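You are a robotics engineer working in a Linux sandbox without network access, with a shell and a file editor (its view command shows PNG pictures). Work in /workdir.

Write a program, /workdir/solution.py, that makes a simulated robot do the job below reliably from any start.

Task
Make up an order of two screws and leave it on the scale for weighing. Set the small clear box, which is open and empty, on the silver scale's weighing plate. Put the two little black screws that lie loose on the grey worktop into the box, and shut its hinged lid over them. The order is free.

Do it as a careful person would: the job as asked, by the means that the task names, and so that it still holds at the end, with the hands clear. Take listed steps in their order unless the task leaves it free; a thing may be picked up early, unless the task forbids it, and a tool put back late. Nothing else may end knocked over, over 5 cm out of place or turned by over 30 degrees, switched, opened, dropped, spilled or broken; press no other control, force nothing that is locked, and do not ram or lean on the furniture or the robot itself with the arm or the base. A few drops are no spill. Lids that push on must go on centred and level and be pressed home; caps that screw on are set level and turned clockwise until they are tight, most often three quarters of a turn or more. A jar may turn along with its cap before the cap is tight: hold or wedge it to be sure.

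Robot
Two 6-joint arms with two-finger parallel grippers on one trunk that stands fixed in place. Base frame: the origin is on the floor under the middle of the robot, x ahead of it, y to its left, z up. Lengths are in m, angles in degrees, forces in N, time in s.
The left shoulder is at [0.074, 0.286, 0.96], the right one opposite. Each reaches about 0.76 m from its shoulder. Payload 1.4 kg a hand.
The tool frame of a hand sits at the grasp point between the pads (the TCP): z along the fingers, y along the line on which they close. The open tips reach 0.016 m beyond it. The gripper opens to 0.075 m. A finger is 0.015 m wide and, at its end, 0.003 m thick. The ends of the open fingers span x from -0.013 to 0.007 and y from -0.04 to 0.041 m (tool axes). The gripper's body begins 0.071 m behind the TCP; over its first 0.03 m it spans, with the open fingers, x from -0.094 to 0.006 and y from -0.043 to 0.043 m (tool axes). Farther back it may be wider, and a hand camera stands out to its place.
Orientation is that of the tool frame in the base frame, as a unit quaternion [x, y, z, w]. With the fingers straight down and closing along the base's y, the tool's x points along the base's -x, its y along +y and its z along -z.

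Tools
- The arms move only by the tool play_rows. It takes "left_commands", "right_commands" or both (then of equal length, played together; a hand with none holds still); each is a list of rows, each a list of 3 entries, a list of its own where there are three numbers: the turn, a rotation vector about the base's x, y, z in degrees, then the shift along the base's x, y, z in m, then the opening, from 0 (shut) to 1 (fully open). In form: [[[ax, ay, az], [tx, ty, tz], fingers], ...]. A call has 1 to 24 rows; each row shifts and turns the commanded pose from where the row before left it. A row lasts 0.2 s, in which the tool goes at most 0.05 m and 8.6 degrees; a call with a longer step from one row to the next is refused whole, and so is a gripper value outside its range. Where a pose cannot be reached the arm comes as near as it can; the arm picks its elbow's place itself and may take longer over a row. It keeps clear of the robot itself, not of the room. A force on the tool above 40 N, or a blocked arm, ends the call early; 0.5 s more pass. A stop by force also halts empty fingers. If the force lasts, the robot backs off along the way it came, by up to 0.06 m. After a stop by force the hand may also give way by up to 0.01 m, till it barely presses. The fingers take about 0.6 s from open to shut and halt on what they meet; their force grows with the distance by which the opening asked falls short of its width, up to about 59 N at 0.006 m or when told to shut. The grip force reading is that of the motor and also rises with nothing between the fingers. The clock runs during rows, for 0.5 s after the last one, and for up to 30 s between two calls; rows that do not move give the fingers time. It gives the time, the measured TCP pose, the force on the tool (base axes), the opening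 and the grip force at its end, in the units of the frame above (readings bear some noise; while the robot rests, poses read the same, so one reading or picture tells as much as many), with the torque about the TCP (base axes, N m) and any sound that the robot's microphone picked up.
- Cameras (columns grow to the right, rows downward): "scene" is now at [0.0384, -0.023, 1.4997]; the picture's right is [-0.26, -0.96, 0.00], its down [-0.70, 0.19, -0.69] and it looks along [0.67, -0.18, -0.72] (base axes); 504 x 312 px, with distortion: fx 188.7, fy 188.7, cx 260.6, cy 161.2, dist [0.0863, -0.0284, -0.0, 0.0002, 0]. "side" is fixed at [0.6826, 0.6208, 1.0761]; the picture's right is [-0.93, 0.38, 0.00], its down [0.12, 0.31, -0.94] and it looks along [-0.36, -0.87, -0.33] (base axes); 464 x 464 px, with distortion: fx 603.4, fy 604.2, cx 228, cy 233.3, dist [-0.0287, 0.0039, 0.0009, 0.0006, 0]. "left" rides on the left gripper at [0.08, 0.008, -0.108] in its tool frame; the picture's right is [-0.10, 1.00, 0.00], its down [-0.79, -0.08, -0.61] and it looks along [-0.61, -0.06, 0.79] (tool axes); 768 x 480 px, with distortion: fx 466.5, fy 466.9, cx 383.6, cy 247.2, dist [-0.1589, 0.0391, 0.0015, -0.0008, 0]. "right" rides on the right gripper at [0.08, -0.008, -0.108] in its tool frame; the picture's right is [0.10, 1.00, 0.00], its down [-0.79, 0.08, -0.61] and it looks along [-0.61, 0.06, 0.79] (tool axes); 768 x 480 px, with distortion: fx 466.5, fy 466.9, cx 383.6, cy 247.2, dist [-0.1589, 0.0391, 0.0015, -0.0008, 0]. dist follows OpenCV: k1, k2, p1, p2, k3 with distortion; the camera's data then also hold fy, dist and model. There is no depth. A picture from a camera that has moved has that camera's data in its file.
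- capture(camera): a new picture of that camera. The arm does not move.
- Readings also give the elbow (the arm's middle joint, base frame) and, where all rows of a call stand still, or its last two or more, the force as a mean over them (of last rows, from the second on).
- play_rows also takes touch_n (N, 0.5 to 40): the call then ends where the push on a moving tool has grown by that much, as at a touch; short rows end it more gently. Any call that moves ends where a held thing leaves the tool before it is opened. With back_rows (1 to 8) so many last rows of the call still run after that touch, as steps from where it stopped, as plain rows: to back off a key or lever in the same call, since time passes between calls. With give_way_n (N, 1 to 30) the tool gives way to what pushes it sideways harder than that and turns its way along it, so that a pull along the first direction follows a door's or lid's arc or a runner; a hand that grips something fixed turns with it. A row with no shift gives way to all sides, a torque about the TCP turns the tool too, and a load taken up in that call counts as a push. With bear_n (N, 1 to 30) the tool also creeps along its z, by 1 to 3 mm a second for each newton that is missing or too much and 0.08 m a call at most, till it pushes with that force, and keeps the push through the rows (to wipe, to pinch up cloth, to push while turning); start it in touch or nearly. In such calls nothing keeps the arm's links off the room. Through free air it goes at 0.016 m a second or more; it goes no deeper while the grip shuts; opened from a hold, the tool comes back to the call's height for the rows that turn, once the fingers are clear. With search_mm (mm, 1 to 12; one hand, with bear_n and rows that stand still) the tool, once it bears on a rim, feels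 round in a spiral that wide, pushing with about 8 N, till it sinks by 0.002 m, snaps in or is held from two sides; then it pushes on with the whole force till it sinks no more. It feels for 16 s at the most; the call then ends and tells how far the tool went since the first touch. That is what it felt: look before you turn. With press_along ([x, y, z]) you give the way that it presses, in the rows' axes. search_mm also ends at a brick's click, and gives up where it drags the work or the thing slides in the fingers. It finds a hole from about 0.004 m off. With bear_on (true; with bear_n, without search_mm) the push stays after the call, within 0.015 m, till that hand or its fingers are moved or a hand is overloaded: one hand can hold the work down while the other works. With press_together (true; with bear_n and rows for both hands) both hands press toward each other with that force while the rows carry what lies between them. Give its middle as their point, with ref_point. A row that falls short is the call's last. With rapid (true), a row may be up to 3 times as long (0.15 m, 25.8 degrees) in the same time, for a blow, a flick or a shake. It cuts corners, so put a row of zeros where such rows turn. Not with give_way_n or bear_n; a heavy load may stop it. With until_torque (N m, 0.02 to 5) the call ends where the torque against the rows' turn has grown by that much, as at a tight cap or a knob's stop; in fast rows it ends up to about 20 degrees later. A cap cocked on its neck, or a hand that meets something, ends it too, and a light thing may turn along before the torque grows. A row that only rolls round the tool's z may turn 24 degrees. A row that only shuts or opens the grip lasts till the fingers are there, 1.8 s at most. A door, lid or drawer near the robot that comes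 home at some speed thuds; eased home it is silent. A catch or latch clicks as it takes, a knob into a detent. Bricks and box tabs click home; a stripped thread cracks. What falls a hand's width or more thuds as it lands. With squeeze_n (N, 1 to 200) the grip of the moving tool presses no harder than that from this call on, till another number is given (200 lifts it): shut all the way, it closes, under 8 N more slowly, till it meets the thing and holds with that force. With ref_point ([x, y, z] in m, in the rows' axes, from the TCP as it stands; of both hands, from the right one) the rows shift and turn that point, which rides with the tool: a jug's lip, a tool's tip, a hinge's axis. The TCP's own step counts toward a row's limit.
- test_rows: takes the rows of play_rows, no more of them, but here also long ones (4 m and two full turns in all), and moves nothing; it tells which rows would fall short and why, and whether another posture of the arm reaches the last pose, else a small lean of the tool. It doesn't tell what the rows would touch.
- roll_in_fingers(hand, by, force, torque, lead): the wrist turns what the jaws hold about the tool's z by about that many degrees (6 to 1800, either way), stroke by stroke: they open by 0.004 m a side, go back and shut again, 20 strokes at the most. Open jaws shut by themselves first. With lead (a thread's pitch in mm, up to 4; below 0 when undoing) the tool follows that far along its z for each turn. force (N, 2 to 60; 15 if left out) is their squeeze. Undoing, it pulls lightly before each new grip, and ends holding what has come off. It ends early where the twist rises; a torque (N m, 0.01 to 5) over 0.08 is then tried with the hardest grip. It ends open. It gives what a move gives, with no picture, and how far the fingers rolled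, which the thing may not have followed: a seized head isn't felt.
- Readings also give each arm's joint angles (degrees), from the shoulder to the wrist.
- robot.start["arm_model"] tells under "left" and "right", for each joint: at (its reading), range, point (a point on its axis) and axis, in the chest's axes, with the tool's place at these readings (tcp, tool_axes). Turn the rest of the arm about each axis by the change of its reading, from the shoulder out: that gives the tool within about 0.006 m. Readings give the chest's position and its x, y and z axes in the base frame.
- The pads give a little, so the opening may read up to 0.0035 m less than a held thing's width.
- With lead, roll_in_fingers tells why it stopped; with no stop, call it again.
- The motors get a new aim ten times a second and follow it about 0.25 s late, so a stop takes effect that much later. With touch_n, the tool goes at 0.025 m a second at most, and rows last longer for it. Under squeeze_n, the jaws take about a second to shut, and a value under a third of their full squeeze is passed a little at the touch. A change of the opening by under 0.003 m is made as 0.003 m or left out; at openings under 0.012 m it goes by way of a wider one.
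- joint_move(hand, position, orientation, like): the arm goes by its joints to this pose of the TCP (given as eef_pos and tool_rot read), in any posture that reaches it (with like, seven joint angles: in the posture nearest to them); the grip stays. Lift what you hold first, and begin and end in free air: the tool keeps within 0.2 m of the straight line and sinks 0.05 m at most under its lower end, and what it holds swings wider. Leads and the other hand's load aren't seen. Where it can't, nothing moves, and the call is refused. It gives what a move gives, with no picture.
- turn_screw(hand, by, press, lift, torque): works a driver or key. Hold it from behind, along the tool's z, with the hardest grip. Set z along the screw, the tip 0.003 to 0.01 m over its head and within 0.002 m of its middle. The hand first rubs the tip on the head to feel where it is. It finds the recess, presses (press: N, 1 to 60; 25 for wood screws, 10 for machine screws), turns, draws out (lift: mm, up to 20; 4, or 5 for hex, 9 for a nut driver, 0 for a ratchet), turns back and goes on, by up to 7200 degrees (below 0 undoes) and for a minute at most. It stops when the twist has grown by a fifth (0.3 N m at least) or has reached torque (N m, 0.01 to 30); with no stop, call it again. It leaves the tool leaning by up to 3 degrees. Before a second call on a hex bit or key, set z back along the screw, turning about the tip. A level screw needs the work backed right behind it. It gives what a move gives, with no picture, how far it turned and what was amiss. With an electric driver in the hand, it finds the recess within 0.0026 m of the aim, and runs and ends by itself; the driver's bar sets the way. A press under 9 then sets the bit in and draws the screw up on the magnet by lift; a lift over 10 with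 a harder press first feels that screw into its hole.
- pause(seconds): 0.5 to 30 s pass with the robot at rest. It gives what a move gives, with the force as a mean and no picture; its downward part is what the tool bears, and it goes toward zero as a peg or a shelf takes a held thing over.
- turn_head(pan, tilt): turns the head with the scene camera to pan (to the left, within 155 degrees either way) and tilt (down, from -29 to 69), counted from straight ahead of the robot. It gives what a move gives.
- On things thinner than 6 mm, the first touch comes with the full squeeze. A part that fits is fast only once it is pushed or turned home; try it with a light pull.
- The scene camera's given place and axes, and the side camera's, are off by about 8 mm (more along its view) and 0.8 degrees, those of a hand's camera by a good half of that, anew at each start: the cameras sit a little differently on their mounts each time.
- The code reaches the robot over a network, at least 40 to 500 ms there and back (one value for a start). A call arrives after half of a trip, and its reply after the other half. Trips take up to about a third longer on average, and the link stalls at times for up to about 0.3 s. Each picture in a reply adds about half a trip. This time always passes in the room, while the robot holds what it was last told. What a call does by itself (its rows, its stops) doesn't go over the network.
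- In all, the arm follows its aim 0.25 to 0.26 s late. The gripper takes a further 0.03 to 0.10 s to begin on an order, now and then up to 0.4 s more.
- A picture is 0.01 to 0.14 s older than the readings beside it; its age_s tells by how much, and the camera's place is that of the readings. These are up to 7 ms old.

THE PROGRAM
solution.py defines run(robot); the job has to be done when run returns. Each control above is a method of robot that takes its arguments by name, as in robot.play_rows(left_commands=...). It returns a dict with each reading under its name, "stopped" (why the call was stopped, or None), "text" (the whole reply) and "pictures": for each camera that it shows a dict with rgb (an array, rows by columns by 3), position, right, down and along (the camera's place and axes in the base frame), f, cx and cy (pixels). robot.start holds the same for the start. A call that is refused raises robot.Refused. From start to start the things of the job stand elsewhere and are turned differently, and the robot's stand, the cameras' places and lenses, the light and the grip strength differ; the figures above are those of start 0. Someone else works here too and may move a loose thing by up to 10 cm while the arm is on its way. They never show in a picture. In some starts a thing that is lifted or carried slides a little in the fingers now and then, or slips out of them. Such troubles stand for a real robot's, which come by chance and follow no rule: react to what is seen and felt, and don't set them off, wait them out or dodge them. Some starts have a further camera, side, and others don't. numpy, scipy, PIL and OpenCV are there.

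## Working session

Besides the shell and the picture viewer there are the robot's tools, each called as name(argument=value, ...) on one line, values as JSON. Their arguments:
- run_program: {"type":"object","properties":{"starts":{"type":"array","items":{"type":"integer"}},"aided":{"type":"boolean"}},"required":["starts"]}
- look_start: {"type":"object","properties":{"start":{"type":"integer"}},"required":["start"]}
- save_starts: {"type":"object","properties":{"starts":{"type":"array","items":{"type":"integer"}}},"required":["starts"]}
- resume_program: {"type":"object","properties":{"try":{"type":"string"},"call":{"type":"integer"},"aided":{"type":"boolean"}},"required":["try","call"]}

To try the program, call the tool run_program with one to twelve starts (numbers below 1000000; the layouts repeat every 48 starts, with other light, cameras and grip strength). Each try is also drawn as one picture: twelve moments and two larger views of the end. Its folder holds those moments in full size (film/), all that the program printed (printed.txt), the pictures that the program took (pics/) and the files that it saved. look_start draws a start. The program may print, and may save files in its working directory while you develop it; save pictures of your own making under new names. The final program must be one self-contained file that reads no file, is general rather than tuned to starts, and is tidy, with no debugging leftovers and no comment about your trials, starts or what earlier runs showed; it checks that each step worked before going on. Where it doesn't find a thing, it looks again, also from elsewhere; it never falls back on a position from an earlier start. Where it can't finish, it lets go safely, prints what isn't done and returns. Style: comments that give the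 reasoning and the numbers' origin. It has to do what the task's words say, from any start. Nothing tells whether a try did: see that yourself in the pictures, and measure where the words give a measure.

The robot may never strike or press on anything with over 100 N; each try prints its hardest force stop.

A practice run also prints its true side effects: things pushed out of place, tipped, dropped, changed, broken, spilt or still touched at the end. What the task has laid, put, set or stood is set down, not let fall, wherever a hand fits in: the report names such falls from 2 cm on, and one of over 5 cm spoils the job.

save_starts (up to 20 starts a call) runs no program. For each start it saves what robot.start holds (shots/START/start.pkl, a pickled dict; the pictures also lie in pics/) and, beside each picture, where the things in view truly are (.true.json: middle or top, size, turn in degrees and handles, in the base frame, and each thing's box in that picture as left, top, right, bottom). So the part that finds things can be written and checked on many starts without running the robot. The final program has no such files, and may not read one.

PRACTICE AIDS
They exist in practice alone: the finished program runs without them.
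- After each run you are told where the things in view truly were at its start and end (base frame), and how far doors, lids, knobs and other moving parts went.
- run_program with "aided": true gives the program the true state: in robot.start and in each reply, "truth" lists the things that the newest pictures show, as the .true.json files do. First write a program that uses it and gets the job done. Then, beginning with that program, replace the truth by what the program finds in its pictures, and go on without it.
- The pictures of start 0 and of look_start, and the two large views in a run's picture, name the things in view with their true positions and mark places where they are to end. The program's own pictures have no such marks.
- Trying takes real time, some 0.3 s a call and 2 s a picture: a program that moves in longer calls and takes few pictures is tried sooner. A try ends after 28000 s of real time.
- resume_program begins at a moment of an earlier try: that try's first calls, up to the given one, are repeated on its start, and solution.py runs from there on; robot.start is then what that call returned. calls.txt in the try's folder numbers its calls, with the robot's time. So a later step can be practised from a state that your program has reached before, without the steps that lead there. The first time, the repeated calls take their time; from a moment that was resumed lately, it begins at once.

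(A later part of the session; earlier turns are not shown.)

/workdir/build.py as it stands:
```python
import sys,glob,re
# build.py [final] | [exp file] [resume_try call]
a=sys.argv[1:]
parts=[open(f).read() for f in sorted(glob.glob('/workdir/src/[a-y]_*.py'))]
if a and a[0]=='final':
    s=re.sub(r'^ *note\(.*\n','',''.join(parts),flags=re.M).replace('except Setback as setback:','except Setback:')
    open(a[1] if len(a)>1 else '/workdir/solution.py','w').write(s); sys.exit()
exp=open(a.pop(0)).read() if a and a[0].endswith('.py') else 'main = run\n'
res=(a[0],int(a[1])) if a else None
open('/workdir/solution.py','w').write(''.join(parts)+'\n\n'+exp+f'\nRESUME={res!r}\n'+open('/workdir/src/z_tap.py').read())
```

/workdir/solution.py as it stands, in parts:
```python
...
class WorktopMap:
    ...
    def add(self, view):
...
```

```bash
cd /workdir; cat > t43.py <<'EOF'
import ast,glob,difflib,re
def funcs(files):
    out={}
    for f in files:
        tree=ast.parse(re.sub(r'^ *note\(.*\n','',open(f).read(),flags=re.M))
        def walk(body,pre):
            for n in body:
                if isinstance(n,ast.ClassDef): walk(n.body,n.name+'.')
                elif isinstance(n,ast.FunctionDef):
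                    for m in ast.walk(n):
                        if isinstance(m,ast.FunctionDef) and ast.get_docstring(m): m.body=m.body[1:]
                    out[pre+n.name]=ast.unparse(n)
        walk(tree.body,'')
    return out
a=funcs(sorted(glob.glob('src_v2/[a-y]_*.py'))); b=funcs(['/tmp/final.py'])
for k in sorted(set(a)|set(b)):
    if k not in a or k not in b: print('ONLY', 'old' if k in a else 'new',k); continue
    if a[k]!=b[k]:
        print('==',k)
        for l in difflib.unified_diff(a[k].split('\n'),b[k].split('\n'),lineterm='',n=0):
            if l[:2] not in('--','++','@@'): print(l[0],l[1:].strip()[:210])
EOF
python3 t43.py | head -330
```

```text
== Arm.__init__
- self.parking = Pose(np.array([0.28, 0.3 * self.side, 0.96]), 0, 0)
+ self.parking = Pose(np.array([0.28, 0.3 * self.side, TOP + 0.18]), 0, 0)
== Arm.cleared
- short = self.spare(pose) < needed
- if short[0]:
+ low, cramped, limited = self.spare(pose) < needed
+ if low:
- elif short[1]:
+ elif cramped:
- elif short[2] and self.joints_for(pose)[2] < STRETCHED:
+ elif limited and self.joints_for(pose)[2] < STRETCHED:
== Arm.hull
- tool, finger = (pose.tool, FINGER_HULL + [0, pose.gap / 2, 0])
+ kinematics, tool, finger = (self.kinematics, pose.tool, FINGER_HULL + [0, pose.gap / 2, 0])
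- wrist = pose.tip + tool @ (self.kinematics.tool.T @ (self.kinematics.wrist - self.kinematics.tcp) - TIP)
- motor = wrist - 0.07 * self.kinematics.links(joints)[4][0] @ self.kinematics.axes[4]
+ wrist = pose.tip + tool @ (kinematics.tool.T @ (kinematics.wrist - kinematics.tcp) - TIP)
+ motor = wrist - 0.07 * kinematics.links(joints)[4][0] @ kinematics.axes[4]
== Arm.lag_limits
- friction = FRICTION + 0.075 * np.abs(self.kinematics.weight_moments(joints))
+ friction = FRICTION + LOAD_FRICTION * np.abs(self.kinematics.weight_moments(joints))
== Evidence.at
- def at(self, points, directions):
+ def at(self, outline, place):
+ points, directions = (place.to_world(outline[:, :3]), outline[:, 3:] @ place.axes.T)
- step = step[..., 0] + 1j * step[..., 1]
- total = total + ((values[..., 0] + 1j * values[..., 1]) * np.conj(step) / (step + 1e-09)).real
+ total = total + agreement(values, step[..., 0] + 1j * step[..., 1])
== Evidence.score
- total, shown = self.at(place.to_world(outline[:, :3]), outline[:, 3:] @ place.axes.T)
+ total, shown = self.at(outline, place)
== Evidence.search
- layers, maps = ({}, {})
- def agreement(height, heading, rise):
- if height not in layers:
- points = plan + np.float32([0, 0, z + height * 0.002])
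- layers[height] = []
- for view, field in zip(self.views, fields):
- pixels = view.project(points)
- steps = [(view.project(points + 0.002 * e) - pixels).view(np.complex64)[..., 0] for e in np.eye(3, dtype=np.float32)]
- layers[height].append((cv2.remap(field, pixels, None, cv2.INTER_LINEAR), steps))
- if (height, heading, rise) not in maps:
- direction = turn([0, 0, heading * 15]) @ turn([0, -rise * 15, 0])[:, 0]
- total, shown = (0, 0)
- for values, steps in layers[height]:
- step = sum((float(d) * s for d, s in zip(direction, steps)))
- total = total + ((values[..., 0] + 1j * values[..., 1]) * np.conj(step) / (step + 1e-09)).real
- shown = shown + values[..., 2]
- maps[height, heading, rise] = total / np.maximum(shown, 1) ** 0.7
- return maps[height, heading, rise]
+ @lru_cache(maxsize=None)
+ def layer(height):
+ points, looks = (plan + np.float32([0, 0, z + height * 0.002]), [])
+ for view, field in zip(self.views, fields):
+ pixels = view.project(points)
+ steps = [(view.project(points + 0.002 * axis) - pixels).view(np.complex64)[..., 0] for axis in np.eye(3, dtype=np.float32)]
+ looks.append((cv2.remap(field, pixels, None, cv2.INTER_LINEAR), steps))
+ return looks
+ 
+ @lru_cache(maxsize=None)
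+ def piece_map(height, heading, rise):
+ direction = turn([0, 0, heading * 15]) @ turn([0, -rise * 15, 0])[:, 0]
+ summed, shown = (0, 0)
+ for values, steps in layer(height):
+ summed = summed + agreement(values, sum((float(d) * s for d, s in zip(direction, steps))))
+ shown = shown + values[..., 2]
+ return summed / np.maximum(shown, 1) ** 0.7
- for point, direction in zip(outline[:, :3] @ axes.T, outline[:, 3:] @ axes.T):
- rise = round(np.degrees(np.arcsin(direction[2])) / 15)
- heading = round(np.degrees(np.arctan2(direction[1], direction[0])) / 15) % (24 if rise else 12)
+ for point, along in zip(outline[:, :3] @ axes.T, outline[:, 3:] @ axes.T):
+ upward = round(np.degrees(np.arcsin(along[2])) / 15)
+ around = round(np.degrees(np.arctan2(along[1], along[0])) / 15) % (24 if upward else 12)
- total += agreement(round(point[2] / 0.002), heading, rise)[i:i + rows, j:j + columns]
+ total += piece_map(round(point[2] / 0.002), around, upward)[i:i + rows, j:j + columns]
- if all((norm(place.point - p.point) > 4 * cell or abs(wrap(place.yaw - p.yaw)) > 10 for p in distinct)):
+ if not any((place.near(other, 4 * cell, 10) for other in distinct)):
== Job.__init__
- self.robot, self.room = (robot, Room())
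+ self.room = Room()
- self.expected_box = np.array([0.53, -0.15, TOP])
- self.expected_screw = np.array([0.45, -0.2, TOP])
- self.loose, self.inside, self.released, self.decoys = ([], [], [], [])
+ self.expected_box = self.expected_screw = np.r_[(WORK_LOW + WORK_HIGH) / 2, TOP]
+ self.loose = []
+ self.inside = []
+ self.released = []
+ self.decoys = []
== Job.check_box
- box, lid = refind_box([view], room.box, reach, lids or (room.lid,))
- stayed = norm(box.point - room.box.point) < 0.005 and abs(wrap(box.yaw - room.box.yaw)) < 8
- if box.score < (SAME_BOX if stayed else MOVED_BOX):
+ box, lid = refind_box(view, room.box, reach, lids or (room.lid,))
+ if box.score < (SAME_BOX if box.near(room.box, 0.005, 8) else MOVED_BOX):
== Job.count_screws
+ 
+ def in_box(points):
+ return block_distance(box.to_local(points)[:, :2], 0, BOX_HALF) < 0
- seen = spot_screws(view, box.point[2] + FLOOR, lambda points: (np.abs(box.to_local(points)[:, :2]) < BOX_HALF).all(1))
+ seen = spot_screws(view, box.point[2] + BOX_FLOOR, in_box)
== Job.fold_lid
- if room.lid > 110:
+ if room.lid > LID_LAID_BACK:
== Job.forget
- self.loose = [other for other in self.loose if norm(other.point - screw.point) > 0.015]
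+ self.loose = [other for other in self.loose if not other.near(screw, 0.015)]
== Job.look
- if view.matches >= 40:
+ if view.matches >= PLACED:
ONLY old Job.lookouts
== Job.pick_screw
- arm.grip(0.0042, squeeze_n=200)
+ arm.grip(SCREW_HEAD - 0.0011, squeeze_n=200)
== Job.search_from
- return self.lookouts([point] + sorted(LOOKOUTS, key=lambda spot: norm(spot - point)))
+ for spot in [point] + sorted(LOOKOUTS, key=lambda spot: norm(spot - point)):
+ for arm in sorted(self.arms, key=lambda arm: norm(arm.shoulder - spot)):
+ heading = arm.bearing(spot)
+ poses = (Pose(spot - back * ahead(heading), heading, lean, gap=0.012).backed(0.13) for back, lean in ((0.03, 0), (0.03, 15), (0.03, 30), (0.06, 35), (0.1, 35)))
+ pose = next((pose for pose in poses if arm.strain(pose) < 1), None)
+ if pose and spot[1] * arm.side > -0.15:
+ yield self.bring(arm, pose)
== Job.seek_screws
- if not doubted and sum((norm(screw.point - other.point) < 0.004 for other in faint)) > 1:
+ if not doubted and sum((screw.near(other, 0.004) for other in faint)) > 1:
== Job.spot_again
- return next((seen for seen in self.spot_loose_screws(view) if norm(seen.point - screw.point) < 0.025), None)
+ return next((seen for seen in self.spot_loose_screws(view) if seen.near(screw, 0.025)), None)
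== Job.spot_loose_screws
- same = [s for s in self.loose if norm(s.point - screw.point) < 0.015]
- if screw.score >= max([SURE_SCREW] + [s.score for s in same]):
- self.loose = [s for s in self.loose if s not in same] + [screw]
+ if screw.score >= max([SURE_SCREW] + [other.score for other in self.loose if other.near(screw, 0.015)]):
+ self.forget(screw)
+ self.loose.append(screw)
== Job.survey
- quality = measure_fingertips([View(*shot) for shot in shots])
+ measure_fingertips([View(*shot) for shot in shots])
- self.spot_box(views[:3], WORK_LOW, WORK_HIGH)
+ self.spot_box(views[:len(SURVEY)], WORK_LOW, WORK_HIGH)
== Job.withdraw
- try:
+ with suppress(Setback):
- except Setback:
- continue
== Job.work
+ room = self.room
- if self.room.scale is None:
+ if room.scale is None:
- elif self.room.box is None:
+ elif room.box is None:
- self.set_box_on_plate(feasible(plan_stand(self.arms, self.room.scale, self.room.box), 'the box').goal)
+ self.set_box_on_plate(feasible(plan_stand(self.arms, room.scale, room.box), 'the box').goal)
- except Setback as setback:
+ except Setback:
ONLY new Place.near
== Screw.shape
- points = np.c_[z, y, x + 0.0055] if self.upright else np.c_[x, y, z + SCREW_AXIS - 0.1 * x]
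+ points = np.c_[z, y, x + SCREW_LENGTH / 2] if self.upright else np.c_[x, y, z + SCREW_AXIS - 0.1 * x]
== View.__init__
- def __init__(self, picture, calibration, gap, loaded=False):
- self.rgb, self.calibration, self.gap, self.loaded = (picture['rgb'], calibration, gap, loaded)
+ def __init__(self, picture, calibration, gap, touching=False):
+ self.rgb, self.calibration, self.gap, self.touching = (picture['rgb'], calibration, gap, touching)
- self.mask_hand(8)
+ self.free = self.beside_hand(8)
+ self.seen = self.speckle = self.worktop = self.flattened_from = None
ONLY new View.beside_hand
== View.flatten
- self.speckle = band / (np.sqrt(blur(band * band, 4)) + np.float32(0.005))
+ self.speckle = band / (energy + np.float32(0.005))
ONLY old View.mask_hand
== View.rays_of
- points = np.c_[GRID_X[0, 0] + cells[:, 0] * GRID, GRID_Y[0, 0] + cells[:, 1] * GRID, np.full(len(cells), TOP)]
+ points = np.c_[GRID_POINTS[0, 0, :2] + cells * GRID, np.full(len(cells), TOP)]
== WorktopMap.add
- known = [v for v in self.views if v.matches >= 60 and norm(v.place - view.place) > 0.05]
+ known = [v for v in self.views if v.matches >= WELL_PLACED and norm(v.place - view.place) > 0.05]
== WorktopMap.adjust
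- def accumulate(residual, owners, sizes, softness):
+ def off_model(view, errors, step):
+ place, axes = nudged(view, step)
+ expected = view.predicted(view.calibration.errors + errors * Calibration.SPREAD)
+ off = np.r_[(place - expected[0]) / 0.0005, turn_of(axes @ expected[1].T) / 0.2]
+ return off / (5 if view.touching else 1)
+ 
+ def mismatch(link, step_a, step_b):
+ a, b, rays_a, rays_b = link
+ pose_a, pose_b = (nudged(a, step_a), nudged(b, step_b))
+ in_b = (hit_plane(*pose_a, rays_a, TOP) - pose_b[0]) @ pose_b[1]
+ in_a = (hit_plane(*pose_b, rays_b, TOP) - pose_a[0]) @ pose_a[1]
+ return np.r_[in_b / in_b[:, 2:] - rays_b, in_a / in_a[:, 2:] - rays_a][:, :2].ravel() * a.focal / 1.5
+ 
+ def accumulate(residual, subject, owners, sizes, softness):
- value = residual(*np.split(zero, sizes[:1]))
+ value = residual(subject, *np.split(zero, sizes[:1]))
- slope = np.array([residual(*np.split(step * 0.01, sizes[:1])) - value for step in np.eye(len(zero))[active]]) / 0.01
+ slope = np.array([residual(subject, *np.split(step * 0.01, sizes[:1])) - value for step in np.eye(len(zero))[active]]) / 0.01
- 
- def off_model(errors, step):
- place, axes = nudged(view, step)
- expected = view.predicted(view.calibration.errors + errors * Calibration.SPREAD)
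- off = np.r_[(place - expected[0]) / 0.0005, turn_of(axes @ expected[1].T) / 0.2]
- return off / (5 if view.loaded else 1)
- accumulate(off_model, (view.calibration, view), (size, 6), 3.0)
- for a, b, rays_a, rays_b in self.links:
- 
- def mismatch(step_a, step_b):
- pose_a, pose_b = (nudged(a, step_a), nudged(b, step_b))
- in_b = (hit_plane(*pose_a, rays_a, TOP) - pose_b[0]) @ pose_b[1]
- in_a = (hit_plane(*pose_b, rays_b, TOP) - pose_a[0]) @ pose_a[1]
- return np.r_[in_b / in_b[:, 2:] - rays_b, in_a / in_a[:, 2:] - rays_a][:, :2].ravel() * a.focal / 1.5
- if a in slots or b in slots:
- accumulate(mismatch, (a, b), (6, 6), 0.7)
+ accumulate(off_model, view, (view.calibration, view), (size, 6), 3.0)
+ for link in self.links:
+ if link[0] in slots or link[1] in slots:
+ accumulate(mismatch, link, link[:2], (6, 6), 0.7)
ONLY new agreement
== box_distance
- return np.minimum(block_distance(local, 0, [*BOX_HALF, BOX_HEIGHT]), block_distance(local, [0, (out + HINGE[1]) / 2, 0], [BOX_HALF[0], abs(out - HINGE[1]) / 2, high]))
+ under_lid = block_distance(local, [0, (out + HINGE[1]) / 2, 0], [BOX_HALF[0], abs(out - HINGE[1]) / 2, high])
+ return np.minimum(block_distance(local, 0, [*BOX_HALF, BOX_HEIGHT]), under_lid)
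== box_grips
- if arm.room.lid > 110:
+ if arm.room.lid > LID_LAID_BACK:
- yield (40 * back, box.to_world([0, -BOX_HALF[1], PINCH_HEIGHT]) - back * ahead(along), along, 0.02, WALL)
+ yield (40 * back, box.to_world([0, -BOX_HALF[1], IN_BOX]) - back * ahead(along), along, 0.02, WALL)
- yield (0.6, box.to_world([end, 0, PINCH_HEIGHT]) - 0.003 * ahead(across), across, 0.02, WALL)
+ yield (0.6, box.to_world([end, 0, IN_BOX]) - 0.003 * ahead(across), across, 0.02, WALL)
ONLY new cabinet_feet
== find_cabinet
- feet = []
- for view in views:
- if view.matches < 60:
- continue
- pixels = view.project(GRID_POINTS)
- colours = blur(np.log(view.rgb.astype(np.float32) + 6), 1.0)
- blue = cv2.remap(colours[..., 2] - colours[..., 0], pixels, None, cv2.INTER_LINEAR)
- blue = (blue > np.median(blue[view.worktop]) + 0.35) & (cv2.remap(view.free, pixels, None, cv2.INTER_NEAREST) > 0)
- blue &= ~hidden_by_scale(view, scale, GRID_POINTS, 0.004)
- blue = cv2.morphologyEx(blue.astype(np.uint8), cv2.MORPH_OPEN, np.ones((5, 5), np.uint8)) > 0
- rows = np.flatnonzero(blue.any(1))[::4]
- feet += [(GRID_X[0, j], GRID_Y[i, 0]) for i, j in zip(rows, blue[rows].argmax(1))]
+ feet = np.array([foot for view in views if view.matches >= WELL_PLACED for foot in cabinet_feet(view, scale)])
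- inward = turn([0, 0, yaw])[:2, 0]
- depth = np.sort(np.array(feet) @ inward)
- support = np.searchsorted(depth, depth + 0.005) - np.arange(len(depth)) * 1.5
- fronts.append(Place(*inward * depth[support.argmax()], TOP, yaw, support.max()))
+ depths = np.sort(feet @ ahead(yaw))
+ support = np.searchsorted(depths, depths + 0.005) - np.arange(len(depths)) * 1.5
+ fronts.append(Place(*ahead(yaw)[:2] * depths[support.argmax()], TOP, yaw, support.max()))
- local = best.to_local(np.c_[feet, np.full(len(feet), TOP)])
+ local = best.to_local(feet)
== find_scale
- evidence = Evidence(views, edge_field, np.array([0.5, 0, PLATE]))
+ evidence = Evidence(views, edge_field, np.r_[(WORK_LOW + WORK_HIGH) / 2, PLATE])
== fit_screw
- height = z + (0.0055 if upright else SCREW_AXIS)
+ height = z + (SCREW_LENGTH / 2 if upright else SCREW_AXIS)
== match_speckle
- _, agree = cv2.findHomography(pairs[:, :2], pairs[:, 2:], cv2.RANSAC, 1.0)
+ homography, agree = cv2.findHomography(pairs[:, :2], pairs[:, 2:], cv2.RANSAC, 1.0)
+ if homography is None or agree.sum() < 8:
+ return None
- return (a.rays_of(pairs[:, :2]), b.rays_of(pairs[:, 2:])) if len(pairs) >= 8 else None
+ return (a.rays_of(pairs[:, :2]), b.rays_of(pairs[:, 2:]))
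== measure_fingertips
- shift, quality = climb(score, shifts[np.argmax(score(shifts, 0))], [0.0003, 0.0003, 0.001])
+ shift, _ = climb(score, shifts[np.argmax(score(shifts, 0))], [0.0003, 0.0003, 0.001])
- return quality
== plan_drop
- point = box.to_world([along, 0, DROP_HEIGHT])
+ point = box.to_world([along, 0, IN_BOX])
== plan_fold
- middle = box.to_world([0, 0.0155, 0])
+ middle = box.to_world(FOLD_MIDDLE)
== plan_screw
- return cheapest(plans, lambda plan, _: TOO_COSTLY if box and crowds(box, plan) else working_strain(plan.arm, plan.pose))
+ 
+ def strain(plan, _):
+ return TOO_COSTLY if box and crowds(box, plan) else working_strain(plan.arm, plan.pose)
+ return cheapest(plans, strain)
== plan_stand
- stands.append(Plan(least + filling + (off / 0.022) ** 2 + abs(wrap(stand.yaw - box.yaw)) / 200, goal=stand))
+ turning = abs(wrap(stand.yaw - box.yaw)) / 200
+ stands.append(Plan(least + filling + (off / 0.022) ** 2 + turning, goal=stand))
== refind_box
- def refind_box(views, box, reach, angles=(LID_OPEN,)):
- evidence = Evidence(views, ridge_field, box.point)
+ def refind_box(view, box, reach, angles):
+ evidence = Evidence([view], ridge_field, box.point)
- best = None
+ fits = []
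- guess = evidence.refine(outline, guess)
- angle = max(angles, key=lambda a: evidence.score(lid_outline(a, 0.003), guess))
- guess = evidence.refine(box_outline(angle, 0.003), guess)
- if best is None or guess.score > best[0].score:
- best = (guess, angle)
- return best
+ tray = evidence.refine(outline, guess)
+ angle = angles[np.argmax([evidence.score(lid_outline(a, 0.003), tray) for a in angles])]
+ fits.append((evidence.refine(box_outline(angle, 0.003), tray), angle))
+ return max(fits, key=lambda fit: fit[0].score)
== scale_distance
- beyond = np.abs(scale.to_local(points)[..., :2]) - (SCALE_HALF - 0.02)
- return np.linalg.norm(np.maximum(beyond, 0), axis=-1) + np.minimum(beyond.max(-1), 0) - 0.02
+ beyond = np.abs(scale.to_local(points)[..., :2]) - (SCALE_HALF - SCALE_CORNER)
+ return np.linalg.norm(np.maximum(beyond, 0), axis=-1) + np.minimum(beyond.max(-1), 0) - SCALE_CORNER
== scale_is_missing
- total, shown = evidence.at(place.to_world(outline[:, :3]), outline[:, 3:] @ place.axes.T)
- return shown.mean() > 0.3 and (total.sum() < 0.3 * shown.sum() or norm(place.point - scale.point) > 0.015)
+ total, shown = evidence.at(outline, place)
+ return shown.mean() > 0.3 and (total.sum() < 0.3 * shown.sum() or not place.near(scale, 0.015))
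== scale_outline
- radius = 0.02
- angles = np.radians([90 * k + a for k in range(4) for a in (0, 30, 60, 90)])
- middles = np.repeat(rectangle(SCALE_HALF - radius, 0), 4, axis=0)
- ring = np.radians(np.arange(0, 360, 45))
- return np.r_[along_lines(middles + radius * np.c_[np.cos(angles), np.sin(angles), 0 * angles], spacing * 2), along_lines(rectangle((0.0125, 0.0305), 0, (-0.086, 0)), spacing), along_lines([-0.086, -0.055, 0] + 
+ corners = np.array([ahead(90 * k + angle) for k in range(4) for angle in (0, 30, 60, 90)]) * SCALE_CORNER
+ rim = np.repeat(rectangle(SCALE_HALF - SCALE_CORNER, 0), 4, axis=0) + corners
+ button = [np.r_[BUTTON_MIDDLE, 0] + BUTTON_RADIUS * ahead(angle) for angle in range(0, 360, 45)]
+ return np.r_[along_lines(rim, spacing * 2), along_lines(rectangle(DISPLAY_HALF, 0, DISPLAY_MIDDLE), spacing), along_lines(button, spacing)]
== spot_screws
- left, top, width, height, area = stats[k]
+ _, _, width, height, area = stats[k]
- if view.free[labels == k].mean() < 0.7:
- continue
```

```bash
cd /workdir; python3 build.py final; cat > lint.py <<'EOF'
import ast,collections,re,builtins
s=open('/workdir/solution.py').read(); t=ast.parse(s)
loads=collections.Counter(); 
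for n in ast.walk(t):
    if isinstance(n,ast.Name) and isinstance(n.ctx,ast.Load): loads[n.id]+=1
    if isinstance(n,ast.Attribute) and isinstance(n.ctx,ast.Load): loads[n.attr]+=1
defs=set()
for n in ast.walk(t):
    if isinstance(n,(ast.FunctionDef,ast.ClassDef)): defs.add(n.name)
    if isinstance(n,ast.Name) and isinstance(n.ctx,ast.Store): defs.add(n.id)
    if isinstance(n,ast.Attribute) and isinstance(n.ctx,ast.Store): defs.add(n.attr)
    if isinstance(n,ast.alias): defs.add(n.asname or n.name)
    if isinstance(n,ast.arg): defs.add(n.arg)
    if isinstance(n,ast.ExceptHandler) and n.name: defs.add(n.name)
print('unused',sorted(d for d in defs if not loads[d]))
print('undefined',sorted({n.id for n in ast.walk(t) if isinstance(n,ast.Name)}-defs-set(dir(builtins))))
for f in ast.walk(t):
    if isinstance(f,ast.FunctionDef):
        st={n.id for n in ast.walk(f) if isinstance(n,ast.Name) and isinstance(n.ctx,ast.Store)}|{a.arg for a in f.args.args}
        ld={n.id for n in ast.walk(f) if isinstance(n,ast.Name) and isinstance(n.ctx,ast.Load)}
        if st-ld-{'_','self'}: print('unused local',f.name,st-ld-{'_','self'})
print('long',[i+1 for i,l in enumerate(s.split('\n')) if len(l)>120], 'bad',re.findall(r'note\(|open\(|pickle|truth"|print\(',s))
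EOF
python3 lint.py; python3 - <<'EOF'
import random
r=random.Random(20251225); lay=list(range(48)); r.shuffle(lay)
S=[l+48*r.randrange(20,20000) for l in lay]
for k in range(4): print(S[12*k:12*k+12],[s%48 for s in S[12*k:12*k+12]])
EOF
```

```text
unused ['_', 'run']
undefined []
long [] bad ['print(']
[176233, 367718, 889890, 777843, 129724, 256254, 526426, 269244, 81280, 84255, 98474, 884290] [25, 38, 18, 3, 28, 30, 10, 12, 16, 15, 26, 34]
[85052, 40701, 511220, 651800, 429661, 845759, 55798, 539618, 288744, 929418, 617416, 928739] [44, 45, 20, 8, 13, 47, 22, 2, 24, 42, 40, 35]
[944731, 59815, 380549, 284421, 308965, 137390, 385726, 894468, 576739, 817424, 193319, 5387] [43, 7, 5, 21, 37, 14, 46, 36, 19, 32, 23, 11]
[630102, 517929, 446909, 331265, 577529, 274065, 172107, 263791, 276817, 807399, 829440, 290836] [6, 9, 29, 17, 41, 33, 27, 31, 1, 39, 0, 4]
```

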